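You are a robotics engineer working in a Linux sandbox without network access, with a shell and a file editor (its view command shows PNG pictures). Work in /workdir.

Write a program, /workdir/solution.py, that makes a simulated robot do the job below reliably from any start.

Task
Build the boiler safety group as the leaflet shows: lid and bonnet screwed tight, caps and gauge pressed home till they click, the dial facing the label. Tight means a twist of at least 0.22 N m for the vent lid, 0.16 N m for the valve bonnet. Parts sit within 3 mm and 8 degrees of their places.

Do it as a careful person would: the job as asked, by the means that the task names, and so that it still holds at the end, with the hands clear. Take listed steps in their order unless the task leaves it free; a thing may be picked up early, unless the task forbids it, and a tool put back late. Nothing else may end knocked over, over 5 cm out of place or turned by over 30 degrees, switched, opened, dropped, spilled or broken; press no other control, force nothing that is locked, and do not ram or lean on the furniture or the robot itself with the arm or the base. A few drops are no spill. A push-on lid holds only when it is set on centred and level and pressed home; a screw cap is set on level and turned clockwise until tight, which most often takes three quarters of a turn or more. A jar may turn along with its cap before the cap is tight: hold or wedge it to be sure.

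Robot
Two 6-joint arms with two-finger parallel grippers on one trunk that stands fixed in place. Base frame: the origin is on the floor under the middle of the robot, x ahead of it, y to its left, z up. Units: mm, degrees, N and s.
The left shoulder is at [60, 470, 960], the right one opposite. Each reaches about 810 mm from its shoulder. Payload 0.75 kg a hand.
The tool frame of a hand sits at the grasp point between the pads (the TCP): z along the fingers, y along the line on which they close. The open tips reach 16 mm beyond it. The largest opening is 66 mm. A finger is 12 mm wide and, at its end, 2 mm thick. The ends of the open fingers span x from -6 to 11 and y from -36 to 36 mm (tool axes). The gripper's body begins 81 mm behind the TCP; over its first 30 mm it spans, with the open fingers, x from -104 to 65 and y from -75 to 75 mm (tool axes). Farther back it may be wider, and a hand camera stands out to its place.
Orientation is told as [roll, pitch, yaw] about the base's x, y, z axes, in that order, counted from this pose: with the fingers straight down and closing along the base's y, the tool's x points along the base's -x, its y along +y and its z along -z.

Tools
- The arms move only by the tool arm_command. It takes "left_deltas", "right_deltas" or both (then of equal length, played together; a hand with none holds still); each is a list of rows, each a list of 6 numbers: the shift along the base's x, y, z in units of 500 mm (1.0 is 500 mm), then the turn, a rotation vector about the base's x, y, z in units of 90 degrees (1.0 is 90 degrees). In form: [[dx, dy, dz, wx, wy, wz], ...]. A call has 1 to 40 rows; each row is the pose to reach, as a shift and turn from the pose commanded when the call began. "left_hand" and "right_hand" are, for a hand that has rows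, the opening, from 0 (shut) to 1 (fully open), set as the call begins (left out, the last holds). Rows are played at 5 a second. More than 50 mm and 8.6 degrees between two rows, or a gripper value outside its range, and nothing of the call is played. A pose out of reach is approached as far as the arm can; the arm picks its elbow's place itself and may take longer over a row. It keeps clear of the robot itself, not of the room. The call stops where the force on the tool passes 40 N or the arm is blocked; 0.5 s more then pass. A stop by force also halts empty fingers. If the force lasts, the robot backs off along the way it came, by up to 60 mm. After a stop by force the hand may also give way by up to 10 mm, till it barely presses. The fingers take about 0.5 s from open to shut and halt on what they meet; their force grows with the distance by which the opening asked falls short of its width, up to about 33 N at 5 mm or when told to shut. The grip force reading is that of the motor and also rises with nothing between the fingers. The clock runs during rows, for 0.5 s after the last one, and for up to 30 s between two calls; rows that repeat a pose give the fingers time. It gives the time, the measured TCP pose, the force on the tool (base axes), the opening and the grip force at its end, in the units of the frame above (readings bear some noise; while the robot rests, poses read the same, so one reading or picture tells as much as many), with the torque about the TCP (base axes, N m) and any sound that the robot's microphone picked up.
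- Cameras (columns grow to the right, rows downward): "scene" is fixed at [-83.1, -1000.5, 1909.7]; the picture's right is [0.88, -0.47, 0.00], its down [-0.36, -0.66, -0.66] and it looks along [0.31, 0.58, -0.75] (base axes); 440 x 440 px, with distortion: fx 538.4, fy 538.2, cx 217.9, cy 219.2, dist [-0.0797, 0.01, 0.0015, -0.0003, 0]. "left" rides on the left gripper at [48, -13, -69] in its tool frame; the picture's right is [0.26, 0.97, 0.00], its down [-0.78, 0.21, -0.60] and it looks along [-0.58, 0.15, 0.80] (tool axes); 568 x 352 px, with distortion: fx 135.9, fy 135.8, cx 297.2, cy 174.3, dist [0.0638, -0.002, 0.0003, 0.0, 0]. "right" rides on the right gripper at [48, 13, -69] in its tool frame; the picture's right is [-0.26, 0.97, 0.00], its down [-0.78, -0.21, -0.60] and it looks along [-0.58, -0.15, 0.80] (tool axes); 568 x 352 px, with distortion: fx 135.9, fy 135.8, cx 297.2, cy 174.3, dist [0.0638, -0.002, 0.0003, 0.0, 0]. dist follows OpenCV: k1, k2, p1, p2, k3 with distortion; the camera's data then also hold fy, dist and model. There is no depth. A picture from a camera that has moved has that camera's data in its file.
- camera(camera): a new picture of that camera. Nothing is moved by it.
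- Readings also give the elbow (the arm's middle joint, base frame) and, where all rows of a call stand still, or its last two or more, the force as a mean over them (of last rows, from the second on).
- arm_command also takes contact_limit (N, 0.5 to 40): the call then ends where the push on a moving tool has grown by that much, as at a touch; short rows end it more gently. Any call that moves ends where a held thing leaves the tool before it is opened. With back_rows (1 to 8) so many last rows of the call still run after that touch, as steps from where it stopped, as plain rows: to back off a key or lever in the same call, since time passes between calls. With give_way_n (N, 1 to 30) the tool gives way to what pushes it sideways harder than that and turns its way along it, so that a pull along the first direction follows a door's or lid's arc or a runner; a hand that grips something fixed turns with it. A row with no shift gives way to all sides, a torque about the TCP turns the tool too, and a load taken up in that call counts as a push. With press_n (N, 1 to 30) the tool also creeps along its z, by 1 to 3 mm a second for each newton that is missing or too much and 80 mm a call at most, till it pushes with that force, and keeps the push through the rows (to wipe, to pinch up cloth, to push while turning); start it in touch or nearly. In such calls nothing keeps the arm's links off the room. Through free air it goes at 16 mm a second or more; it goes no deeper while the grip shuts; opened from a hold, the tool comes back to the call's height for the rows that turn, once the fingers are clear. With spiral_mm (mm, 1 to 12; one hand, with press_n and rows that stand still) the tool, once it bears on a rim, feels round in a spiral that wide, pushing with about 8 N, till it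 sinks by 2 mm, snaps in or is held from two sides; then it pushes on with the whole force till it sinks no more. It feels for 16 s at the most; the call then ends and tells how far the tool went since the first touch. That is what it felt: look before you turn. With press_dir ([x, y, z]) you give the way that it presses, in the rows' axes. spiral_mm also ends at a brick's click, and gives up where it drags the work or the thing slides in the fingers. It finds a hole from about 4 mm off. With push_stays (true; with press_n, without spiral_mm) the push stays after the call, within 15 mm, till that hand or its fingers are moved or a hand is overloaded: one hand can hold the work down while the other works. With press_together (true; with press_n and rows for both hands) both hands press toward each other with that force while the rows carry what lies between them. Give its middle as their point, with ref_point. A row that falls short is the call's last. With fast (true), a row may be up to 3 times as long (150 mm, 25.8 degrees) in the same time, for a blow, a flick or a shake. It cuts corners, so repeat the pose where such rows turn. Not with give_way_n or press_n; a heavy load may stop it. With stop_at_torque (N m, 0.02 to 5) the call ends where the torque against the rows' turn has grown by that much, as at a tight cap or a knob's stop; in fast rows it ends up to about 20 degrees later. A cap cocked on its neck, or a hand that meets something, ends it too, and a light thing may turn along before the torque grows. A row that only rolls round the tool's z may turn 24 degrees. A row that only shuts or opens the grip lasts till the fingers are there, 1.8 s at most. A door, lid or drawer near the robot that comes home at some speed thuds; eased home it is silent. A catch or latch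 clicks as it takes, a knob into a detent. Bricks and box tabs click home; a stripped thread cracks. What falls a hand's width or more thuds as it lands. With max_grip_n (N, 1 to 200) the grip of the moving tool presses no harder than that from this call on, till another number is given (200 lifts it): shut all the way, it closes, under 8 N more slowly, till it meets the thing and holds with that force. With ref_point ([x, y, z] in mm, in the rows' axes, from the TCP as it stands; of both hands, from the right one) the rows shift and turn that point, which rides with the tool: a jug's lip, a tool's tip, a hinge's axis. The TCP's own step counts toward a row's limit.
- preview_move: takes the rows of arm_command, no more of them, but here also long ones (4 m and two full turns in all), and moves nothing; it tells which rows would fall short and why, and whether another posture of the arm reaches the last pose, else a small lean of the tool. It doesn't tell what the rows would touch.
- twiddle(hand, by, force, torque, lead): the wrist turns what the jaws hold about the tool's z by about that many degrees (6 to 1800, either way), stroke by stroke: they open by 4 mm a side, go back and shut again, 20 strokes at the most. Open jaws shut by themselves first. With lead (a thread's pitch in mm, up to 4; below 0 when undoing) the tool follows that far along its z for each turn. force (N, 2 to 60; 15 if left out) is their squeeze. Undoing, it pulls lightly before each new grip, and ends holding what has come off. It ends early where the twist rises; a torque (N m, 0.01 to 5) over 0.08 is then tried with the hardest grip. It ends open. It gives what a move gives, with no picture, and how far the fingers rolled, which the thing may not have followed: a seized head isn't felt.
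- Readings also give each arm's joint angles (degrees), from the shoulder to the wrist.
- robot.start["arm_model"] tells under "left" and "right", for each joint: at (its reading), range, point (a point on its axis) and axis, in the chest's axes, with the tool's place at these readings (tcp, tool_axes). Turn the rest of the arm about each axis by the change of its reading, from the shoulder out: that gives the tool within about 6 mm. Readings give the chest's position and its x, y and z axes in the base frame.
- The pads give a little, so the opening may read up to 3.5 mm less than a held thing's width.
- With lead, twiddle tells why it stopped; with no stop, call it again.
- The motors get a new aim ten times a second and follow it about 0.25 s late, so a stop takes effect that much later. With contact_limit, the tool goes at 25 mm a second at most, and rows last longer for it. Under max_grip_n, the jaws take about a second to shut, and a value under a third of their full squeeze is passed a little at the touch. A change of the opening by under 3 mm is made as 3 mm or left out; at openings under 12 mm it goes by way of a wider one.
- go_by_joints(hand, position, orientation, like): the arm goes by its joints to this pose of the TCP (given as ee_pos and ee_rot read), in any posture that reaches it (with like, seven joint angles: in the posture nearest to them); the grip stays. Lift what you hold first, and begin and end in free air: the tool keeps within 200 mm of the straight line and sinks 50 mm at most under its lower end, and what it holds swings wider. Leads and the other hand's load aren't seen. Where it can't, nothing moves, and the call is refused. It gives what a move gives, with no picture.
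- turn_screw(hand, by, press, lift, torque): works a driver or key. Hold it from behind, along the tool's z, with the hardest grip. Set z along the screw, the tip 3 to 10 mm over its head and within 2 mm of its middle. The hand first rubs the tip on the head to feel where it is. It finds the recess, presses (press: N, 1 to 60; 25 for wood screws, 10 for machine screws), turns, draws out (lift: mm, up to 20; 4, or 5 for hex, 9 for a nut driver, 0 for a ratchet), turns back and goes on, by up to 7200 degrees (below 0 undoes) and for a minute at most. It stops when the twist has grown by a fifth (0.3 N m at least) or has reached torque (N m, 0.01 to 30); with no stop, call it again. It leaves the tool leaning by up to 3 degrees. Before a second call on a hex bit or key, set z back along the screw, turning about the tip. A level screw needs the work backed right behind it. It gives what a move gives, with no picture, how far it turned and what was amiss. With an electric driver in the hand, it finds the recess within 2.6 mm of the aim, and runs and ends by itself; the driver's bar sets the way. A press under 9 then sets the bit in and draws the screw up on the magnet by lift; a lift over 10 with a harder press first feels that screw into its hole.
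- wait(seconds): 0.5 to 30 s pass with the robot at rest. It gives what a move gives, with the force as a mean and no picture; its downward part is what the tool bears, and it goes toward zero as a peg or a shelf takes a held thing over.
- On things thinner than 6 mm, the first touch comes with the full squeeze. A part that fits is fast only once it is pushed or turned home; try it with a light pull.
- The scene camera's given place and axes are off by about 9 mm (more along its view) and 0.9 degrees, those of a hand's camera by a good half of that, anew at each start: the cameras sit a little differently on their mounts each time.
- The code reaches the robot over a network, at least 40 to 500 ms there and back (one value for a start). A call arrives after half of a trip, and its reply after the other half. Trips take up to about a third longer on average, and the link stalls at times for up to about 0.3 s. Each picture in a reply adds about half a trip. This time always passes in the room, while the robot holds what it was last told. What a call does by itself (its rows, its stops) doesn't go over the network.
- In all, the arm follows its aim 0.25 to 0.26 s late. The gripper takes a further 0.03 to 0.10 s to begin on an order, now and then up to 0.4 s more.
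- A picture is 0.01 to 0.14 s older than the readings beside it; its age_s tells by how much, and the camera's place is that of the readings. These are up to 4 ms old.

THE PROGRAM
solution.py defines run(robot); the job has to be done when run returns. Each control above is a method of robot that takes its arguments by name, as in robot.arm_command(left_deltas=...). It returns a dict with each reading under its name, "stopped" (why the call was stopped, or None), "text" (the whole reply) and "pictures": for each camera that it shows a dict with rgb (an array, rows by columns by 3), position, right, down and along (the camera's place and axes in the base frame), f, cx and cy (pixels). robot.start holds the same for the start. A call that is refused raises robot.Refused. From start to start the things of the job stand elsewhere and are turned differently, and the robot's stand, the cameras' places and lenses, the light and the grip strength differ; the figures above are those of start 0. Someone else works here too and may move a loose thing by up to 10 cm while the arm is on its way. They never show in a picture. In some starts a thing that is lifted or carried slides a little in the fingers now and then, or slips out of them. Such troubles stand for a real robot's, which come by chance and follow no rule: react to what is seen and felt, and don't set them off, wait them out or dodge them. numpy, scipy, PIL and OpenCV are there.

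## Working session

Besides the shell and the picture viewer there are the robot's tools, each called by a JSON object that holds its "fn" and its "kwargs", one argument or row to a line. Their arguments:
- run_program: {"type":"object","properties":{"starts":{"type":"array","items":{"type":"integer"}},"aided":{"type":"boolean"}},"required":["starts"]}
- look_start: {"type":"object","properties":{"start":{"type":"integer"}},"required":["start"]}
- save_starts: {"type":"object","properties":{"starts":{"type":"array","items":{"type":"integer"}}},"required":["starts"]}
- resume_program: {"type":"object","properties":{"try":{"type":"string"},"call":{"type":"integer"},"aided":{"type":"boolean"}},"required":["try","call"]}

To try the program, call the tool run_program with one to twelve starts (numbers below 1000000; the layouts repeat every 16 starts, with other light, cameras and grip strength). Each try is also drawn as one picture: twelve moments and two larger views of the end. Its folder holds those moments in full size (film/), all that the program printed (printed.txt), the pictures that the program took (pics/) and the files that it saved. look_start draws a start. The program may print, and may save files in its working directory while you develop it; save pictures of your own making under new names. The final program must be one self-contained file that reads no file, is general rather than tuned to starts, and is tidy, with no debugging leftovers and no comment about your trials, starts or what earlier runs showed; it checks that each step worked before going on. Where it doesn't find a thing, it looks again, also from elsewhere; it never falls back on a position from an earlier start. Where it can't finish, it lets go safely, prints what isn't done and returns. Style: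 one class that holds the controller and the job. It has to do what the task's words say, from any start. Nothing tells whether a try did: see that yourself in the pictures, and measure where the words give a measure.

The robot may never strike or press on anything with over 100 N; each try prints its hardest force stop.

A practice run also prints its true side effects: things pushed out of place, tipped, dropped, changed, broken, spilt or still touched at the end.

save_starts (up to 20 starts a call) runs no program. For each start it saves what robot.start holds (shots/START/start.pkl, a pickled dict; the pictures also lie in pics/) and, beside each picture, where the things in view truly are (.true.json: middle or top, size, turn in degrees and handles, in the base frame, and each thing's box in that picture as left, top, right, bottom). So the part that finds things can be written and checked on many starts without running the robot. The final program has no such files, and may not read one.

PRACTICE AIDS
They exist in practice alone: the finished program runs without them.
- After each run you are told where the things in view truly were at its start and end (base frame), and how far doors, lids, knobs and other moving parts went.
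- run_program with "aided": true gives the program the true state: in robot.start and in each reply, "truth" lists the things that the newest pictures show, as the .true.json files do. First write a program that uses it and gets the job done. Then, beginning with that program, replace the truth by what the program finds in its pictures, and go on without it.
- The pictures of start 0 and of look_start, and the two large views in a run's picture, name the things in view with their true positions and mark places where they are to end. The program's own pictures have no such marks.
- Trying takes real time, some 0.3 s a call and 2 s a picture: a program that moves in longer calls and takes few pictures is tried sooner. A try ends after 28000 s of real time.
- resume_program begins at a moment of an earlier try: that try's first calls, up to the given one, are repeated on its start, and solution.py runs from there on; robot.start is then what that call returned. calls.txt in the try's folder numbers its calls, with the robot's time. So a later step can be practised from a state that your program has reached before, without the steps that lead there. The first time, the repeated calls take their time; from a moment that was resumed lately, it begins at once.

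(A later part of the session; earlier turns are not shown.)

```bash
cd /workdir/src; cat a_math.py b_shapes.py c_edges.py
```

```text
"""Builds the boiler safety group with two arms and their hand cameras.

Units are mm, degrees and N. Poses are 4 x 4 matrices. The work frame has its origin on the kit board under the
middle of the stand, x away from the label, y toward the vent and z up.
"""
from types import SimpleNamespace as Item

import cv2
import numpy as np
from scipy.spatial.transform import Rotation

X, Y, Z = np.eye(3)


# ---------------------------------------------------------------------------------------------------- poses

def unit(v):
    return v / np.maximum(np.linalg.norm(v, axis=-1, keepdims=True), 1e-12)


def pose(place=(0, 0, 0), axes=np.eye(3)):
    place, axes = np.asarray(place, float), np.asarray(axes, float)
    out = np.zeros(np.broadcast_shapes(place.shape[:-1], axes.shape[:-2]) + (4, 4))
    out[..., :3, :3], out[..., :3, 3], out[..., 3, 3] = axes, place, 1
    return out


def turn(vector):
    """Rotation matrices of rotation vectors."""
    vector = np.array(vector, float)
    return Rotation.from_rotvec(vector.reshape(-1, 3), degrees=True).as_matrix().reshape(vector.shape + (3,))


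def spin(axis, angle):
    """The pose that is turned about the x, y or z axis (0, 1, 2)."""
    angle = np.radians(angle)
    i, j = (axis + 1) % 3, (axis + 2) % 3
    out = pose(np.zeros(np.shape(angle) + (3,)))
    out[..., i, i] = out[..., j, j] = np.cos(angle)
    out[..., j, i], out[..., i, j] = np.sin(angle), -np.sin(angle)
    return out


def rise(height):
    return pose(np.multiply.outer(height, Z))


def invert(frame):
    axes = frame[..., :3, :3].swapaxes(-1, -2)
    return pose(-(axes @ frame[..., :3, 3:])[..., 0], axes)


def carry(frame, points):
    return points @ frame[..., :3, :3].swapaxes(-1, -2) + (frame[..., None, :3, 3] if np.ndim(points) > 1
                                                           else frame[..., :3, 3])


def nudge(frame, step):
    """Shifts a pose by step[:3] and turns it about its origin by step[3:]."""
    step = np.asarray(step, float)
    return pose(frame[..., :3, 3] + step[..., :3], turn(step[..., 3:]) @ frame[..., :3, :3])


def gap(goal, start):
    """The step that nudges start onto goal."""
    rotation = goal[..., :3, :3] @ start[..., :3, :3].swapaxes(-1, -2)
    vector = Rotation.from_matrix(rotation.reshape(-1, 3, 3)).as_rotvec(degrees=True)
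    return np.concatenate([goal[..., :3, 3] - start[..., :3, 3], vector.reshape(rotation.shape[:-1])], -1)


def angle_between(a, b):
    return np.degrees(np.arccos(np.clip(np.sum(unit(a) * unit(b), -1), -1, 1)))


def swing(a, b):
    """The shortest rotation vector that takes direction a to direction b."""
    return unit(np.cross(a, b) + 1e-9 * X) * angle_between(a, b)[..., None]


def heading(v):
    return np.degrees(np.arctan2(v[..., 1], v[..., 0]))


def wrap(angle):
    return (angle + 180) % 360 - 180


def mesh(*ranges):
    """All combinations of the given values, one per row."""
    return np.stack(np.meshgrid(*ranges, indexing='ij'), -1).reshape(-1, len(ranges)).astype(float)


def aim(place, azimuth, lean):
    """A tool pose whose fingers point down, leaning toward the azimuth, with the camera on the low side."""
    return pose(place) @ spin(2, azimuth) @ spin(1, 180 - np.asarray(lean, float))


# ------------------------------------------------------------------------------------------------------ arms

SHOULDERS = {'left': np.array([60., 470, 960]), 'right': np.array([60., -470, 960])}
UPPER_ARM, ELBOW_BEND, FOREARM, HAND_LENGTH = 305.7, 11.3, 299.95, 199.8
JOINT_LOW = np.array([-150., -60, 31, -120, 6, -165])
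JOINT_HIGH = np.array([150., 69.5, 150, 120, 115, 165])
JOINT_STIFFNESS = np.array([2.5, 4.9, 4.5, 1., 2.4, .7])
MAX_OPENING = 66.


def links(q, stretch=(0, 0)):
    """The frames of the six joints and of the tool, seen from the shoulder."""
    q, stretch = np.moveaxis(np.asarray(q, float), -1, 0), np.moveaxis(np.asarray(stretch, float), -1, 0)
    waist = spin(2, q[0])
    shoulder = waist @ spin(1, q[1] + ELBOW_BEND)
    elbow = shoulder @ rise(UPPER_ARM + stretch[0]) @ spin(1, q[2] - ELBOW_BEND)
    forearm = elbow @ rise(FOREARM + stretch[1]) @ spin(2, q[3])
    wrist = forearm @ spin(1, q[4])
    flange = wrist @ spin(2, q[5])
    return waist, shoulder, elbow, forearm, wrist, flange, flange @ rise(HAND_LENGTH)


def joints_for(tool, stretch=(0, 0)):
    """Inverse of links, with the elbow up and the wrist bent down. Out of reach, the elbow comes out straight."""
    upper, fore = UPPER_ARM + stretch[0], FOREARM + stretch[1]
    wrist = tool[..., :3, 3] - HAND_LENGTH * tool[..., :3, 2]
    bend = np.arccos(np.clip((np.sum(wrist ** 2, -1) - upper ** 2 - fore ** 2) / (2 * upper * fore), -1, 1))
    lean = (np.arctan2(np.hypot(wrist[..., 0], wrist[..., 1]), wrist[..., 2])
            - np.arctan2(fore * np.sin(bend), upper + fore * np.cos(bend)))
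    waist, lean, bend = heading(wrist), np.degrees(lean), np.degrees(bend)
    rest = spin(1, -lean - bend) @ spin(2, -waist) @ tool
    return np.stack([waist, lean - ELBOW_BEND, bend + ELBOW_BEND, heading(rest[..., :3, 2]),
                     angle_between(rest[..., :3, 2], Z), heading(rest[..., 2, :3] * [-1, 1, 1])], -1)


def joint_room(q):
    """Degrees left to the nearest joint limit."""
    return np.minimum(q - JOINT_LOW, JOINT_HIGH - q).min(-1)


def joint_torques(q, force, place):
    """Torques (N m) at the joints of a force that acts at a place seen from the shoulder."""
    return np.stack([np.sum(frame[..., :3, axis] * np.cross(place - frame[..., :3, 3], force), -1) / 1000
                     for frame, axis in zip(links(q), (2, 1, 1, 2, 1, 2))], -1)


def joint_sag(q):
    """Degrees by which the joints hang under their command."""
    frames = links(q)
    hand = joint_torques(q, -8.8 * Z, carry(frames[5], 75 * Z))
    forearm = joint_torques(q, -7.4 * Z, carry(frames[2], 150 * Z)) * [1, 1, 1, 0, 0, 0]
    upper = joint_torques(q, -7.8 * Z, carry(frames[1], 215 * Z)) * [1, 1, 0, 0, 0, 0]
    return (hand + forearm + upper) * [0, .14, .13, 1., .38, 0]


def joint_play(q):
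    """Degrees by which friction holds each moving joint behind its command."""
    return np.array([.13, .1, .25, .2, .25, .08]) + abs(joint_sag(q)) * [0, .62, 0, 0, 0, 0]


# An arm's errors: joint zeros (6), shoulder place and turn (6), link lengths (2), tool place and turn (6).
ARM_ERROR_SPREAD = np.array([1, .6, .6, 2.5, 1.8, 3, 5, 4, 2, .25, .25, .25, 1.2, 1.2, .7, .7, .7, .2, .2, .2])


def arm_frames(side, errors, layout):
    """The shoulder in the work frame and the true tool in the read one. The layout is the stand's x, y, z, yaw."""
    work = pose(layout[..., :3]) @ spin(2, layout[..., 3])
    return invert(work) @ nudge(pose(SHOULDERS[side]), errors[..., 6:12]), nudge(np.eye(4), errors[..., 14:])


def true_tool(side, q, errors, layout):
    shoulder, tool = arm_frames(side, errors, layout)
    return shoulder @ links(q + errors[..., :6], errors[..., 12:14])[-1] @ tool


# ---------------------------------------------------------------------------------------------------- things

def log_colour(rgb):
    """Log brightness, a red-to-green and a blue-to-yellow balance."""
    red, green, blue = np.moveaxis(np.log(np.maximum(np.asarray(rgb, np.float32), 0) + 8), -1, 0)
    return np.stack([green, red - green + .55 * (blue - green), blue - green], -1)


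def board_colour(tone, guess):
    """The board's log colour in a picture, which serves as its white balance."""
    tone = tone[::3, ::3].reshape(-1, 3)
    for width in (2.5, 1.8, 1.2, 1, 1):
        near = np.all(abs(tone - guess) < width * np.array([.3, .03, .06]), 1)
        guess = np.median(tone[near], 0) if near.sum() > 150 else guess
    return guess


# Log colour of each material against the board's, and its spread.
COLOURS = {
    'wood': ((-.08, 0, 0), (.16, .025, .035)), 'bench': ((-.37, -.175, .17), (.18, .025, .035)),
    'plate': ((-.65, -.065, .37), (.25, .025, .04)), 'rim': ((-1.14, -.02, .22), (.2, .04, .06)),
    'brass': ((-.3, -.15, -.36), (.7, .06, .16)), 'white': ((0, 0, .22), (.22, .025, .04)),
    'black': ((-1, .01, .2), (.28, .035, .08)), 'red': ((-.8, .68, .14), (.35, .16, .09)),
    'fibre': ((-.65, .5, .08), (.2, .12, .06)), 'steel': ((-.35, .01, .19), (.3, .025, .045)),
    'oak': ((-.45, .05, -.09), (.3, .03, .06)), 'finger': ((-1.6, 0, .22), (.4, .07, .1)),
    'room': ((-.2, 0, .2), (.8, .08, .12))}
MATERIAL = {name: k for k, name in enumerate(COLOURS)}
COLOUR_MEAN, COLOUR_SPREAD = np.array(list(COLOURS.values())).swapaxes(0, 1)
COLOUR_STEP = COLOUR_MEAN[:, None] - COLOUR_MEAN
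CONTRAST = COLOUR_STEP / (COLOUR_SPREAD[:, None] ** 2 + COLOUR_SPREAD ** 2)
CONTRAST /= np.sum(CONTRAST * COLOUR_STEP, -1, keepdims=True) + 1e-9


def disc(material, radius, low, high, at=(0, 0, 0), axis=2, bore=0, exact=True):
    """A cylinder along an axis. Only the edges of exact solids are measured against."""
    axes = np.roll(np.eye(3), 2 - axis, 1)
    return Item(material=MATERIAL[material], pose=pose(at + axes[:, 2] * (low + high) / 2, axes), round=True,
                half=np.array([radius, radius, (high - low) / 2]), bore=bore, exact=exact)


def block(material, low, high, exact=True):
    return Item(material=MATERIAL[material], pose=pose(np.add(low, high) / 2), round=False,
                half=np.subtract(high, low) / 2, bore=0, exact=exact)


BENCH_TOP, PLATE_TOP = -12., 12.
WORKSPACE = np.array([[-200, -560], [235, 560]])
VENT, SOCKET, VALVE = 75 * Y, 0 * Y, -75 * Y
BOARD = Item(name='board', pose=np.eye(4), solids=[
    block('wood', (-120, -370, BENCH_TOP), (180, 370, 0)),
    block('bench', (-166, -900, -40), (600, 900, BENCH_TOP), exact=False),
    block('oak', (86.3, 176.3, 0), (134.2, 224.2, 18)), block('oak', (-70, 279, 0), (-10, 285, 8), exact=False),
    block('oak', (-70, 295, 0), (-10, 301, 8), exact=False), disc('oak', 3.4, 0, 13, (-40, -200, 0), exact=False),
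    disc('oak', 15, 0, 2.5, (40, -290, 0), bore=11, exact=False)])
STAND = Item(name='stand', pose=np.eye(4), solids=[
    block('plate', (-55, -120, 11.6), (55, 120, PLATE_TOP)), block('rim', (-55, -120, 0), (55, 120, 11.6), exact=False),
    block('white', (-51.6, -55.3, 11.8), (-38.1, 55.3, 12.1)), disc('brass', 17, 12, 31, exact=False),
    block('brass', (-14.95, -83.3, 31.2), (14.95, 82.7, 54.1)), disc('brass', 11.8, 54, 72, SOCKET, bore=5.2),
    disc('brass', 24.75, 54.3, 88.2, VENT, bore=17.5), disc('brass', 20.8, 88, 100, VENT, bore=17.5),
    disc('brass', 18.75, 50.2, 78.1, VALVE, bore=11.3), disc('brass', 15, 78, 89.8, VALVE, bore=11.3),
    disc('brass', 15, -120, -80, (0, 0, 63), 1, exact=False)])

# A finger in the tool frame, y counted from its pad: sections of z, x from, x to, y from, y to.
FINGER = np.array([[16, -2.6, 7.4, 0, 1.5], [-17, -14, 14.2, 3, 14.7], [-35, -20.5, 17, 5, 31],
                   [-50, -25.5, 29, 6, 26], [-85, -38, 12, 8, 44]])
FINGER_CORNERS = np.array([[7.4, .4, 16.1], [-2.4, .1, 15.8], [-24.5, 6.2, -47.1], [14.2, 14.7, -16.7]])


# ---------------------------------------------------------------------------------------------------- seeing

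def project(view, points, camera=None):
    """Pixels of points; a camera pose other than the view's own may be given."""
    local = carry(invert(view.camera if camera is None else camera), points)
    depth = np.maximum(local[..., 2], 1e-3)
    x, y = local[..., 0] / depth, local[..., 1] / depth
    k1, k2, p1, p2, k3 = view.distortion
    r2 = np.minimum(x * x + y * y, 9)
    gain = 1 + r2 * (k1 + r2 * (k2 + r2 * k3))
    return np.stack([x * gain + 2 * p1 * x * y + p2 * (r2 + 2 * x * x),
                     y * gain + p1 * (r2 + 2 * y * y) + 2 * p2 * x * y], -1) * view.focal + view.centre


def sight_lines(view, pixels):
    """Directions of pixels in the camera's axes."""
    lens = np.array([[view.focal[0], 0, view.centre[0]], [0, view.focal[1], view.centre[1]], [0, 0, 1]])
    flat = cv2.undistortPointsIter(pixels.reshape(-1, 1, 2), lens, view.distortion, None, None, (3, 50, 1e-8))
    return np.c_[flat[:, 0], np.ones(len(flat))]


def sample(image, pixels, method=cv2.INTER_LINEAR, outside=None):
    """The image at rows by columns of pixels."""
    border = dict(borderMode=cv2.BORDER_REPLICATE) if outside is None else dict(borderValue=outside)
    return cv2.remap(image, np.clip(pixels, -999, 9999).astype(np.float32), None, method, **border)


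def cast(bodies, origin, directions):
    """How far each ray runs to the first solid, that solid's material and the number of its body."""
    solids = [(solid, body.pose @ solid.pose, k) for k, body in enumerate(bodies) for solid in body.solids]
    back = invert(np.array([frame for _, frame, _ in solids]))
    half = np.array([solid.half for solid, _, _ in solids])[:, None]
    is_round, bore = (np.array([getattr(solid, key) for solid, _, _ in solids])[:, None] for key in ('round', 'bore'))
    start = carry(back, np.reshape(origin, (-1, 3)))
    way = np.reshape(directions, (-1, 3)) @ back[:, :3, :3].swapaxes(1, 2)
    way = np.where(abs(way) < 1e-7, 1e-7, way)
    one, other = (-half - start) / way, (half - start) / way
    low, high = np.minimum(one, other), np.maximum(one, other)
    a, b, c = (u[..., 0] * v[..., 0] + u[..., 1] * v[..., 1] for u, v in ((way, way), (start, way), (start, start)))
    outer, inner = (np.sqrt(np.maximum(b * b - a * (c - radius ** 2), 0)) for radius in (half[..., 0], bore))
    near = np.maximum(np.where(is_round, (-b - outer) / a, np.maximum(low[..., 0], low[..., 1])), low[..., 2])
    far = np.minimum(np.where(is_round, (outer - b) / a, np.minimum(high[..., 0], high[..., 1])), high[..., 2])
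    near = np.where(abs(near * a + b) < inner, (inner - b) / a, near)
    reach = np.where((near < far) & (near > 0), near, np.inf)
    first, reach = reach.argmin(0), reach.min(0)
    hit = np.isfinite(reach)
    return (reach, np.where(hit, np.array([solid.material for solid, _, _ in solids])[first], MATERIAL['room']),
            np.where(hit, np.array([k for _, _, k in solids])[first], -1))


def outline(solid, eye, spacing):
    """Points on a solid's silhouette, its direction there and a way out of the solid, in the solid's frame."""
    half, lines, pieces = solid.half, [], []
    if solid.round:
        count = int(np.clip(2 * np.pi * half[0] / spacing, 12, 70))
        angles = (np.arange(count) + .5) * 2 * np.pi / count
        ring = np.c_[np.cos(angles), np.sin(angles), np.zeros(count)]
        for end in (-1, 1):
            seen = end * eye[2] > half[2]
            out = ring[(ring @ eye > half[0]) != seen]
            pieces.append((out * half[0] + end * half[2] * Z, np.cross(Z, out), out + end * Z))
            out = ring[((ring @ eye < solid.bore) != seen) & (solid.bore > 0)]
            pieces.append((out * solid.bore + end * half[2] * Z, np.cross(Z, out), end * Z - out))
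        if np.hypot(*eye[:2]) > half[0]:
            for side in (-1, 1):
                out = turn(Z * (heading(eye) + side * np.degrees(np.arccos(half[0] / np.hypot(*eye[:2])))))[:, 0]
                lines.append((out * half[0], 2, out))
    else:
        for i, j, k in ((0, 1, 2), (1, 2, 0), (2, 0, 1)):
            for u, v in ((-1, -1), (-1, 1), (1, -1), (1, 1)):
                if (u * eye[i] > half[i]) != (v * eye[j] > half[j]):
                    out = u * np.eye(3)[i] + v * np.eye(3)[j]
                    lines.append((out * half, k, out))
    for middle, k, out in lines:
        count = int(min(2 * half[k] / spacing + .6, 80))
        along = np.tile(np.eye(3)[k], (count, 1))
        points = middle + along * (half[k] * ((2 * np.arange(count)[:, None] + 1) / max(count, 1) - 1))
        pieces.append((points, along, np.tile(out, (count, 1))))
    return [np.vstack(column) for column in zip(*pieces)] if pieces else [np.zeros((0, 3))] * 3


def edge_points(view, points, along, out):
    """Edge points with their outward normals in space and in the picture, and the pixels per mm across them."""
    normal = unit(np.cross(points - view.camera[:3, 3], along))
    normal *= np.sign(np.sum(normal * out, 1))[:, None]
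    pixel = project(view, points)
    across = unit((project(view, points + .01 * unit(along)) - pixel)[:, ::-1] * [1, -1])
    gain = np.sum((project(view, points + .1 * normal) - pixel) * across, 1) / .1
    return Item(point=points, normal=normal, pixel=pixel, across=across * np.sign(gain)[:, None], gain=abs(gain))


def subset(edges, keep):
    return Item(**{key: value[keep] for key, value in vars(edges).items()})


def in_sight(view, points):
    """Which points lie inside the picture and are not behind the fingers."""
    local = carry(invert(view.camera), points)
    hidden = sample(view.hidden, project(view, points)[None], cv2.INTER_NEAREST, 1)[0]
    return (local[:, 2] > 10) & (np.hypot(local[:, 0], local[:, 1]) < 2.4 * local[:, 2]) & (hidden == 0)


def contour(view, body, world, spacing=2.5):
    """The visible points of a body's silhouette at which it stands out from another material."""
    eye, pieces = view.camera[:3, 3], []
    for solid in body.solids:
        if solid.exact:
            frame = body.pose @ solid.pose
            local = carry(invert(frame), eye)
            distance = max(np.linalg.norm(np.maximum(abs(local) - solid.half, 0)), 40)
            points, along, out = outline(solid, local, spacing * distance / view.focal[0])
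            pieces.append((carry(frame, points), along @ frame[:3, :3].T, out @ frame[:3, :3].T,
                           np.full(len(points), solid.material)))
    points, along, out, material = map(np.concatenate, zip(*pieces))
    edges = edge_points(view, points, along, out)
    edges.inside = edges.outside = material
    edges = subset(edges, in_sight(view, points))
    if len(edges.point):
        rays = edges.point - eye
        pixel = edges.normal * np.linalg.norm(rays, axis=1)[:, None] / view.focal[0]
        reach, seen, _ = cast(world, eye, np.vstack([rays + 1.5 * pixel, rays + .2 * pixel, rays - .1 * pixel]))
        reach, (edges.outside, beside, within) = reach[:len(rays)], seen.reshape(3, -1)
        edges = subset(edges, (reach > .91) & (edges.outside != edges.inside) & (beside == edges.outside)
                       & (within == edges.inside))
    return edges


def find_edges(view, edges, radius):
    """Pixels from each edge point to the matching colour step in the picture, and how far that is trusted."""
    if not len(edges.point):
        return np.zeros(0), np.zeros(0)
    steps = np.arange(-radius - 3, radius + 3.01, .5)
    pixels = edges.pixel[:, None] + edges.across[:, None] * steps[:, None]
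    aside = edges.across[:, None, ::-1] * [.8, -.8]
    colours = sum(sample(view.rgb, pixels + k * aside, cv2.INTER_CUBIC) / 3 for k in (-1, 0, 1))
    tone = log_colour(colours) - view.balance - COLOUR_MEAN[edges.outside, None]
    shade = np.clip(np.einsum('nkc,nc->nk', tone, CONTRAST[edges.inside, edges.outside]), -.1, 1)
    drop = (shade[:, 2:-10] + shade[:, 3:-9] + shade[:, 4:-8] - shade[:, 8:-4] - shade[:, 9:-3] - shade[:, 10:-2]) / 3
    score = drop * (1 - .35 * (steps[6:-6] / (radius + .5)) ** 2)
    score[sample(view.hidden, pixels[:, 6:-6], cv2.INTER_NEAREST, 1) > 0] = 0
    rows, best = np.arange(len(score)), score.argmax(1)
    strength = drop[rows, best] * (score[rows, best] > 0)
    mix = np.einsum('nkc,nc->nk', colours, colours[rows, best + 2] - colours[rows, best + 10])
    slope = np.zeros_like(mix)
    slope[:, 2:-2] = mix[:, :-4] + mix[:, 1:-3] - mix[:, 3:-1] - mix[:, 4:]
    peak = best + 3 + slope[rows[:, None], best[:, None] + np.arange(3, 10)].argmax(1)
    before, top, after = (slope[rows, peak + k] for k in (-1, 0, 1))
    offset = steps[peak] + .5 * np.clip(.5 * (before - after) / np.minimum(before - 2 * top + after, -1e-6), -.5, .5)
    return offset, np.clip((strength - .2) / .3, 0, 1) * (top >= np.maximum(before, after))


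def edge_motion(edges, pivot):
    """Pixels that each edge point moves per mm and degree of its body's motion about the pivot."""
    push = edges.normal * edges.gain[:, None]
    return np.c_[push, np.radians(np.cross(edges.point - pivot, push))]


def align(frame, spread, measure, radii):
    """Moves a pose, known to the given covariance, till the edges that measure(pose, radius) finds fit it."""
    start, firmness, fit = frame, np.linalg.inv(spread), None
    for radius in radii:
        motion, offset, trust = measure(frame, radius)
        step, noise = np.zeros(6), max(.7, radius / 3)
        for _ in range(6):
            weight = trust / (1 + ((offset - motion @ step) / max(.8, .5 * radius)) ** 2) ** 2
            information = motion.T @ (motion * weight[:, None]) / noise ** 2
            step = np.linalg.solve(information + firmness,
                                   motion.T @ (weight * offset) / noise ** 2 + firmness @ gap(start, frame))
        frame = nudge(frame, step)
        fit = Item(pose=frame, information=information, count=len(offset), support=weight.sum() / max(len(offset), 1),
                   pull=motion.T @ (weight * (offset - motion @ step)) / noise ** 2)
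    return fit


def behind_fingers(origin, directions, opening):
    """Which rays, given in the tool frame, run through a finger."""
    hit = np.zeros(len(directions), bool)
    for side in (-1, 1):
        start, ways = origin * [1, side, 1] - Y * opening / 2, (directions * [1, side, 1]).astype(np.float32)
        for front, back in zip(FINGER, FINGER[1:]):
            slope = (back - front)[1:] / (back - front)[0]
            signs = np.array([-1, 1, -1, 1])
            faces = np.vstack([signs[:, None] * np.c_[np.eye(2)[[0, 0, 1, 1]], -slope], Z, -Z])
            limits = np.r_[signs * (front[1:] - slope * front[0]), front[0], -back[0]]
            rate = faces.astype(np.float32) @ ways.T + 1e-9
            reach = (limits - faces @ start).astype(np.float32)[:, None] / rate
            hit |= np.where(rate < 0, reach, 0).max(0) < np.where(rate > 0, reach, 1e9).min(0)
    return hit


def finger_edges(view, opening):
    """The sharp edges of both fingers, for a view whose camera is given in the tool frame."""
    pieces = []
    for side in (-1, 1):
        corners = (FINGER_CORNERS + Y * opening / 2) * [1, side, 1]
        for a, b, count in ((0, 1, 3), (1, 2, 24), (0, 3, 16)):
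            points = np.linspace(corners[a], corners[b], count + 2)[1:-1]
            pieces.append((points, np.tile(corners[b] - corners[a], (count, 1)), points - corners.mean(0)))
    edges = edge_points(view, *map(np.vstack, zip(*pieces)))
    edges.inside, edges.outside = (np.full(len(edges.point), MATERIAL[name]) for name in ('finger', 'room'))
    return edges


def camera_mount(views, drawn):
    """Where the camera truly sits in the tool frame, from how it sees the fingers."""
    views = [Item(**dict(vars(view), camera=drawn, hidden=0 * view.hidden)) for view in views]
    shifts = mesh(*[np.arange(-18, 18.1, 1.5)] * 3)
    score = -np.sum(shifts ** 2, 1) / 3000
    for view in views[:3]:
        edges = subset(finger_edges(view, view.opening), slice(None, None, 2))
        pixels = project(view, edges.point - shifts[:, None])
        light = cv2.GaussianBlur(log_colour(view.rgb)[..., 0], (0, 0), 1.2)
        rise_across = sample(light, pixels + 3 * edges.across) - sample(light, pixels - 3 * edges.across)
        score += np.clip(rise_across, -.3, 1).mean(1)

    def measure(mount, radius):
        found = []
        for view in views:
            view.camera = mount
            edges = finger_edges(view, view.opening)
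            found.append((-edge_motion(edges, mount[:3, 3]), *find_edges(view, edges, radius)))
        return map(np.concatenate, zip(*found))
    return align(nudge(drawn, np.r_[shifts[score.argmax()], 0, 0, 0]), variance(5, .2), measure, (6, 4, 3, 2, 2)).pose


def variance(shift, angle):
    """The covariance of a pose from the spread of its shift and of its turn."""
    return np.diag(np.r_[np.ones(3) * shift, np.ones(3) * angle] ** 2)


def material_odds(view):
    """For each pixel, the likelihood of each material."""
    tone = log_colour(cv2.GaussianBlur(view.rgb, (0, 0), .6)) - view.balance
    tone[..., 1] += (view.rgb[..., 0] > 249) * np.clip(-tone[..., 1], 0, .12)
    odds = [(1 + np.sum(((tone - mean) / spread) ** 2, -1) / 6) ** -4.5 / spread.prod()
            for mean, spread in zip(COLOUR_MEAN.astype(np.float32), COLOUR_SPREAD.astype(np.float32))]
    return dict(zip(COLOURS, odds))


def from_above(view, image, places, height):
    """An image of the view laid onto a level grid of places, and where that grid is in sight."""
    points = np.concatenate([places, np.full(places.shape[:-1] + (1,), height)], -1)
    pixels = project(view, points)
    local = carry(invert(view.camera), points)
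    seen = (sample(view.hidden, pixels, cv2.INTER_NEAREST, 1) == 0) & (local[..., 2] > 0)
    return sample(image, pixels) * seen, seen


def find_stand(view):
    """The stand's x, y and yaw in the frame of a view's camera pose, and how well it matches there."""
    xs, ys = np.arange(-420, 420, 6.), np.arange(-600, 600, 6.)
    odds = material_odds(view)
    total = sum(odds.values())
    maps = {name: from_above(view, odds[name] / total, mesh(xs, ys).reshape(len(xs), -1, 2), 8)[0]
            for name in ('plate', 'wood', 'brass')}
    best = (0, None)
    for yaw in range(-60, 61, 5):
        x, y = abs(mesh(*[np.arange(-180, 181, 6.)] * 2) @ spin(2, yaw)[:2, :2]).T.reshape(2, 61, 61)
        plate, bar, near = (x < 55) & (y < 120), (x < 25) & (y < 95), (x < 100) & (y < 165)
        patterns = {'plate': plate & ~bar, 'wood': near & ~plate, 'brass': plate}
        shares = [cv2.filter2D(maps[name], -1, pattern / pattern.sum(), borderType=cv2.BORDER_CONSTANT)
                  for name, pattern in patterns.items()]
        score = shares[0] * shares[1] * np.minimum(shares[2] * 8, 1)
        i, j = np.unravel_index(score.argmax(), score.shape)
        best = max(best, (score[i, j], (xs[i], ys[j], yaw)), key=lambda pair: pair[0])
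    return best[1], best[0]
```

```bash
cd /workdir/src; cat d_parts.py e_find.py
```

```text
# ----------------------------------------------------------------------------------------------------- parts

# Places on the pads (x, z in the tool frame) that may meet a part, and how much each is disliked.
PAD_SPOTS = ((2.4, 0, 0), (2.4, 6, .7), (2.4, 10.5, 2), (2.4, 14, 5), (5.5, 14.3, 6), (-.7, 14.3, 6))


def grips_on(holds):
    """Every pose of a part in the tool frame. A hold is a frame whose y is the closing line, a width and a cost."""
    pitches = np.arange(-180, 180, 5.)
    rows = [(pose((x, 0, z)) @ invert(frame @ aim(0 * Z, 0, pitches)), width, cost + dislike)
            for frame, width, cost in holds for x, z, dislike in PAD_SPOTS]
    poses, widths, costs = zip(*rows)
    return Item(pose=np.concatenate(poses), width=np.repeat(widths, len(pitches)), cost=np.repeat(costs, len(pitches)))


def corners(solid):
    """Points that span a solid."""
    ring = spin(2, np.arange(0, 360, 30.))[:, :3, 0] if solid.round else mesh([-1, 1], [-1, 1], [0])
    return carry(solid.pose, np.vstack([ring - Z, ring + Z]) * solid.half)


def make_parts():
    """The kit's parts. Each has its origin in the middle of its lower end and its axis along z."""
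    def part(name, height, area, tilts, holds, solids, squeeze=15, round=True):
        hull = np.vstack([corners(solid) for solid in solids])
        return Item(name=name, height=height, area=area, tilts=tilts, solids=solids, grips=grips_on(holds), hull=hull,
                    size=np.linalg.norm(hull - height / 2 * Z, axis=1).max(), squeeze=squeeze, round=round,
                    pose=None, grip=None, seat=None)

    def across(height, width, cost=0):
        return rise(height), width, cost

    def end_to_end(height):
        return rise(height / 2) @ spin(0, 90), height, 15
    dial = rise(48)
    return [
        part('float', 48, 1200, (0, 90), [across(23, 33.2), across(41, 11.6, 1)],
             [disc('white', 16.6, 1, 28), disc('white', 15.5, 0, 29.5), disc('white', 5.8, 29, 47),
              disc('white', 4.5, 29, 48)]),
        part('fibre washer', 3, 550, (0,), [across(1.8, 50)], [disc('fibre', 25, 0, 3, bore=21.4)], squeeze=8),
        part('vent lid', 32, 2000, (0, 90), [across(13, 50.2)],
             [disc('brass', 25.1, 0, 20.7), disc('brass', 23.5, 0, 22.3), disc('brass', 4.5, 19, 31),
              disc('brass', 3.5, 19, 32)], squeeze=200),
        part('vent cap', 15, 280, (0, 90), [across(8.5, 16.4)], [disc('black', 8.2, 0, 13.5), disc('black', 7, 0, 15)]),
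        part('valve spindle', 60, 450, (0, 97), [across(48, 6)],
             [disc('brass', 10, 2, 4.8), disc('brass', 3, 4, 59.6), disc('black', 9.8, 0, 2, exact=False)]),
        part('spring', 34, 450, (0, 90), [across(24, 14.6)], [disc('steel', 7.3, 1, 33)]),
        part('spring collar', 9, 300, (0, 90), [across(5, 18.8)], [disc('brass', 9.4, 0, 9)]),
        part('valve bonnet', 52, 1600, (0, 93), [across(30, 34.6), across(19, 34.6, 3), across(37, 34.6, 3), across(7, 37.4, 8), across(47, 14, 14), end_to_end(52)],
             [disc('black', 18.7, 0, 13.5), disc('black', 17.3, 13, 41.6), disc('black', 7, 40, 52)], squeeze=200),
        part('valve cap', 18, 800, (0, 90), [across(10, 30.2)], [disc('red', 15.1, 0, 16.3), disc('red', 13.5, 0, 18)]),
        part('pressure gauge', 73, 1900, (0, 90, -90),
             [(dial @ spin(0, roll + flip), 49.6, (roll / 20) ** 2) for roll in range(-60, 61, 15) for flip in (0, 180)]
             + [(dial @ spin(2, side), 23.6, 0) for side in (-90, 90)],
             [disc('black', 24.8, -9, 9, 48 * Z, 0), disc('black', 22.4, 0, 11.6, 48 * Z, 0),
              disc('steel', 25, -12, -9, 48 * Z, 0), block('brass', (-6.2, -6.2, 13.3), (6.2, 6.2, 25)),
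              disc('brass', 5, .5, 13.3)], squeeze=200, round=False)]


# ------------------------------------------------------------------------------------------- room for the hand

MAP_CORNER, MAP_SHAPE, MAP_STEP = np.array([-330., -680]), (380, 680), 2.
NEIGHBOURS = Item(pose=np.eye(4), solids=[block('room', (100, 478, 0), (215, 680, 62))])


def heights(bodies):
    """A map of the highest point above each place, with the leaflet as a slope behind the board."""
    places = MAP_CORNER + MAP_STEP * mesh(*map(np.arange, MAP_SHAPE)).reshape(*MAP_SHAPE, 2)
    top = np.clip((places[..., 0] - 225) / .36, -60, 260).astype(np.float32)
    for body in bodies:
        for solid in body.solids:
            frame = body.pose @ solid.pose
            reach = abs(frame[:2, :3]) @ solid.half
            low, high = np.maximum((frame[:2, 3] + [-reach, reach] - MAP_CORNER) // MAP_STEP, 0).astype(int)
            window = np.s_[low[0]:high[0] + 2, low[1]:high[1] + 2]
            starts = np.insert(places[window], 2, 400, -1)
            if starts.size:
                depth = cast([Item(pose=body.pose, solids=[solid])], starts, -Z)[0]
                top[window] = np.maximum(top[window], 400 - depth.reshape(starts.shape[:2]))
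    return top


def widened(top, margin):
    size = 2 * round(margin / MAP_STEP) + 1
    return cv2.dilate(top, cv2.getStructuringElement(cv2.MORPH_ELLIPSE, (size, size)))


def headroom(top, points):
    """How far the lowest of each set of points lies above the map."""
    cells = np.clip(np.rint((points[..., :2] - MAP_CORNER) / MAP_STEP).astype(int), 0, np.subtract(MAP_SHAPE, 1))
    return (points[..., 2] - top[cells[..., 0], cells[..., 1]]).min(-1)


def finger_points(opening, reach=-60):
    """Points on both fingers, up to the given z of the tool, for each of several openings."""
    z, share_x, share_y, side = mesh([z for z in (16, 11, 5, -2, -10, -18, -27, -37, -48, -60) if z >= reach],
                                     [0, .33, .67, 1], [0, 1], [-1, 1]).T
    back, front, inner, outer = (np.interp(-z, -FINGER[:, 0], column) for column in FINGER.T[1:])
    points = np.c_[back + share_x * (front - back), side * (inner + share_y * (outer - inner)), z]
    return points + np.multiply.outer(np.asarray(opening) / 2, side[:, None] * Y)


def hand_points(sign):
    """Points on the rail, the camera, its housing and the wrist."""
    return np.vstack([mesh([-25, 4, 33], np.linspace(-76, 76, 11), [-81, -111]),
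                      mesh([44, 68], np.array([-2, -26]) * sign, [-68, -92]),
                      mesh([-112, -92, -71, -50], [-28, -9, 9, 28], [-92, -118, -145]),
                      mesh([-40, 40], [-30, 0, 30], [-130, -160, -190, -220, -245])])


# --------------------------------------------------------------------------------------------- finding parts

def material_shares(view, known):
    """For each material, how surely each pixel shows it in front of the known bodies."""
    odds, eye = material_odds(view), view.camera[:3, 3]
    expected = cast(known, eye, view.arm.rays @ view.camera[:3, :3].T)[1].reshape(len(view.rgb) // 2, -1)
    behind = odds['wood'] + odds['bench']
    for name, k in MATERIAL.items():
        behind += odds[name] * cv2.resize(cv2.dilate(np.float32(expected == k), np.ones((3, 3))), behind.shape[::-1])
    names = ('brass', 'white', 'black', 'red', 'fibre', 'steel')
    rivals = 2 * behind + .15 * sum(odds[name] for name in names)
    return {MATERIAL[name]: odds[name] / (.85 * odds[name] + rivals) * (1 - view.hidden) for name in names}


def patches(view, material):
    """The middle and the area (square mm) of each patch of a material within the workspace."""
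    _, _, stats, middles = cv2.connectedComponentsWithStats(np.uint8(view.shares[material] > .5))
    eye, local = view.camera[:3, 3], sight_lines(view, np.nan_to_num(middles))
    rays = local @ view.camera[:3, :3].T
    depth = (10 - eye[2]) / np.minimum(rays[:, 2], -1e-3)
    places = eye + depth[:, None] * rays
    areas = stats[:, cv2.CC_STAT_AREA] * depth ** 2 / view.focal.prod() / np.linalg.norm(local, axis=1)
    keep = np.all((places[:, :2] > WORKSPACE[0]) & (places[:, :2] < WORKSPACE[1]), 1) & (unit(rays)[:, 2] < -.5)
    keep &= (stats[:, cv2.CC_STAT_AREA] > 8) & ~np.all(places[:, :2] > (90, 465), 1)
    return list(zip(places[keep], areas[keep]))


def floor_at(places):
    """The height of the bench, the board or the stand's plate."""
    x, y = places[..., 0], places[..., 1]
    return np.select([(abs(x) < 55) & (abs(y) < 120), (abs(x - 30) < 150) & (abs(y) < 370)], [PLATE_TOP, 0], BENCH_TOP)


def on_step(place, radius):
    """Whether the floor within a radius of a place is uneven."""
    around = place + radius * spin(2, np.arange(0, 360, 30.))[:, :3, 0]
    return np.ptp(floor_at(around)) > 1


def silhouette_scores(view, part, frames, middles):
    """How well a part, turned about its middle as each frame says, covers its own colours at each of the middles."""
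    eye, centre = view.camera[:3, 3], middles.mean(0)
    ahead = unit(centre - eye)
    right = unit(np.cross(ahead, Z + .01 * X))
    step, axes = part.size / 17, np.array([np.cross(ahead, right), right])
    shifts = (middles - eye) @ axes.T / ((middles - eye) @ ahead)[:, None] * np.linalg.norm(centre - eye) / step
    spare = int(abs(shifts).max()) + 2
    window, inner = (centre + mesh(*[np.arange(-n, n + 1)] * 2).reshape(2 * n + 1, -1, 2) * step @ axes
                     for n in (22 + spare, 22))
    shares = {solid.material: sample(view.shares[solid.material], project(view, window), outside=0)
              for solid in part.solids if solid.exact}
    back = invert(pose(centre) @ frames)
    rays = (inner - eye).reshape(-1, 3) @ back[:, :3, :3].swapaxes(1, 2)
    origins = np.broadcast_to(carry(back, eye)[:, None], rays.shape)
    drawn = cast([Item(pose=np.eye(4), solids=[solid]) for solid in part.solids], origins, rays)[2].reshape(-1, 45, 45)
    materials = np.array([solid.material for solid in part.solids] + [-1])
    margin, scores = np.ones((2 * int(np.clip(3.5 / step, 2, 4)) + 1,) * 2), []
    for labels in drawn:
        inside = np.float32(labels >= 0)
        ring = cv2.dilate(inside, margin) - inside
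        weight = inside / (1 + cv2.distanceTransform(np.uint8(inside), cv2.DIST_L2, 3).clip(1.5, 6)) ** 2
        score = sum(cv2.matchTemplate(share, weight * (materials[labels] == k) / weight.sum() - ring / ring.sum(), cv2.TM_CCORR)
                    for k, share in shares.items())
        scores.append(sample(score, shifts[None, :, ::-1] + spare)[0])
    return np.array(scores)


def recognise(views, part, place):
    """The score and the pose with which a part, resting near a place, fits the pictures best."""
    found, span = [], np.linspace(-1, 1, 23) * (.5 * part.size + 8)
    for tilt in part.tilts + (30,) * int(part.height < 20 and on_step(place, part.size)):
        frames = spin(2, np.arange(0, 360 if tilt or not part.round else 1, 10.)) @ spin(1, tilt) @ rise(-part.height / 2)
        middles = mesh(place[0] + span, place[1] + span, np.arange(-9, 12.1, 3))
        doubt = .005 * abs(middles[:, 2]) + .015 * (tilt != 0)
        middles[:, 2] += floor_at(middles) - carry(frames[0], part.hull)[:, 2].min()
        scores = np.mean([silhouette_scores(view, part, frames, middles) for view in views], 0) - doubt
        i, j = np.unravel_index(scores.argmax(), scores.shape)
        found.append((scores[i, j], pose(middles[j]) @ frames[i]))
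    return max(found, key=lambda pair: pair[0])


def clear_views(views, place, radius, others):
    """The views that show a place with nothing else in the way, the nearest and steepest first."""
    def clear(view):
        eye = view.camera[:3, 3]
        reach, _, body = cast(others, eye, place - eye)
        return (in_sight(view, place + mesh([-radius, radius], [-radius, radius], [0])).all()
                and unit(place - eye)[2] < -.45 and (body[0] < 0 or reach[0] > 1 + radius / np.linalg.norm(place - eye)))
    return sorted(filter(clear, views), key=lambda view: np.sum((view.camera[:3, 3] - place) ** 2 * [2, 2, 1]))


def candidates(views, part, others):
    """Scores and poses of everything in the pictures that might be the part, the best first."""
    places, found = [], []
    spots = [(np.linalg.norm(place - view.camera[:3, 3]), place) for view in views
             for place, area in patches(view, part.solids[0].material) if .3 < area / part.area < 3]
    for _, place in sorted(spots, key=lambda pair: pair[0]):
        if all(np.linalg.norm(place - other) > .5 * part.size + 10 for other in places):
            shown = clear_views(views, place, .6 * part.size, others)[:3]
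            if shown:
                places.append(place)
                score, frame = recognise(shown, part, place)
                if cast(others, carry(frame, part.height / 2 * Z) * [1, 1, 0] + 200 * Z, -Z)[0][0] > 199 - max(floor_at(place), 0):
                    found.append((score - .1 * (len(shown) < 2), frame))
    return sorted(found, key=lambda pair: -pair[0])


def fit_body(body, views, world, spread, radii=(5, 3, 2)):
    """Moves a body till its edges fit the pictures. The spread is that of a turn about its origin."""
    def measure(frame, radius):
        body.pose, found = frame, []
        for view in views:
            edges = contour(view, body, world, 1.5)
            found.append((edge_motion(edges, frame[:3, 3]), *find_edges(view, edges, radius)))
        return map(np.concatenate, zip(*found))
    fit = align(body.pose, spread, measure, radii)
    body.pose = fit.pose
    return fit


def middle_of(part):
    return carry(part.pose, part.height / 2 * Z)


def lowest_of(part):
    return carry(part.pose, part.hull)[:, 2].min()
```

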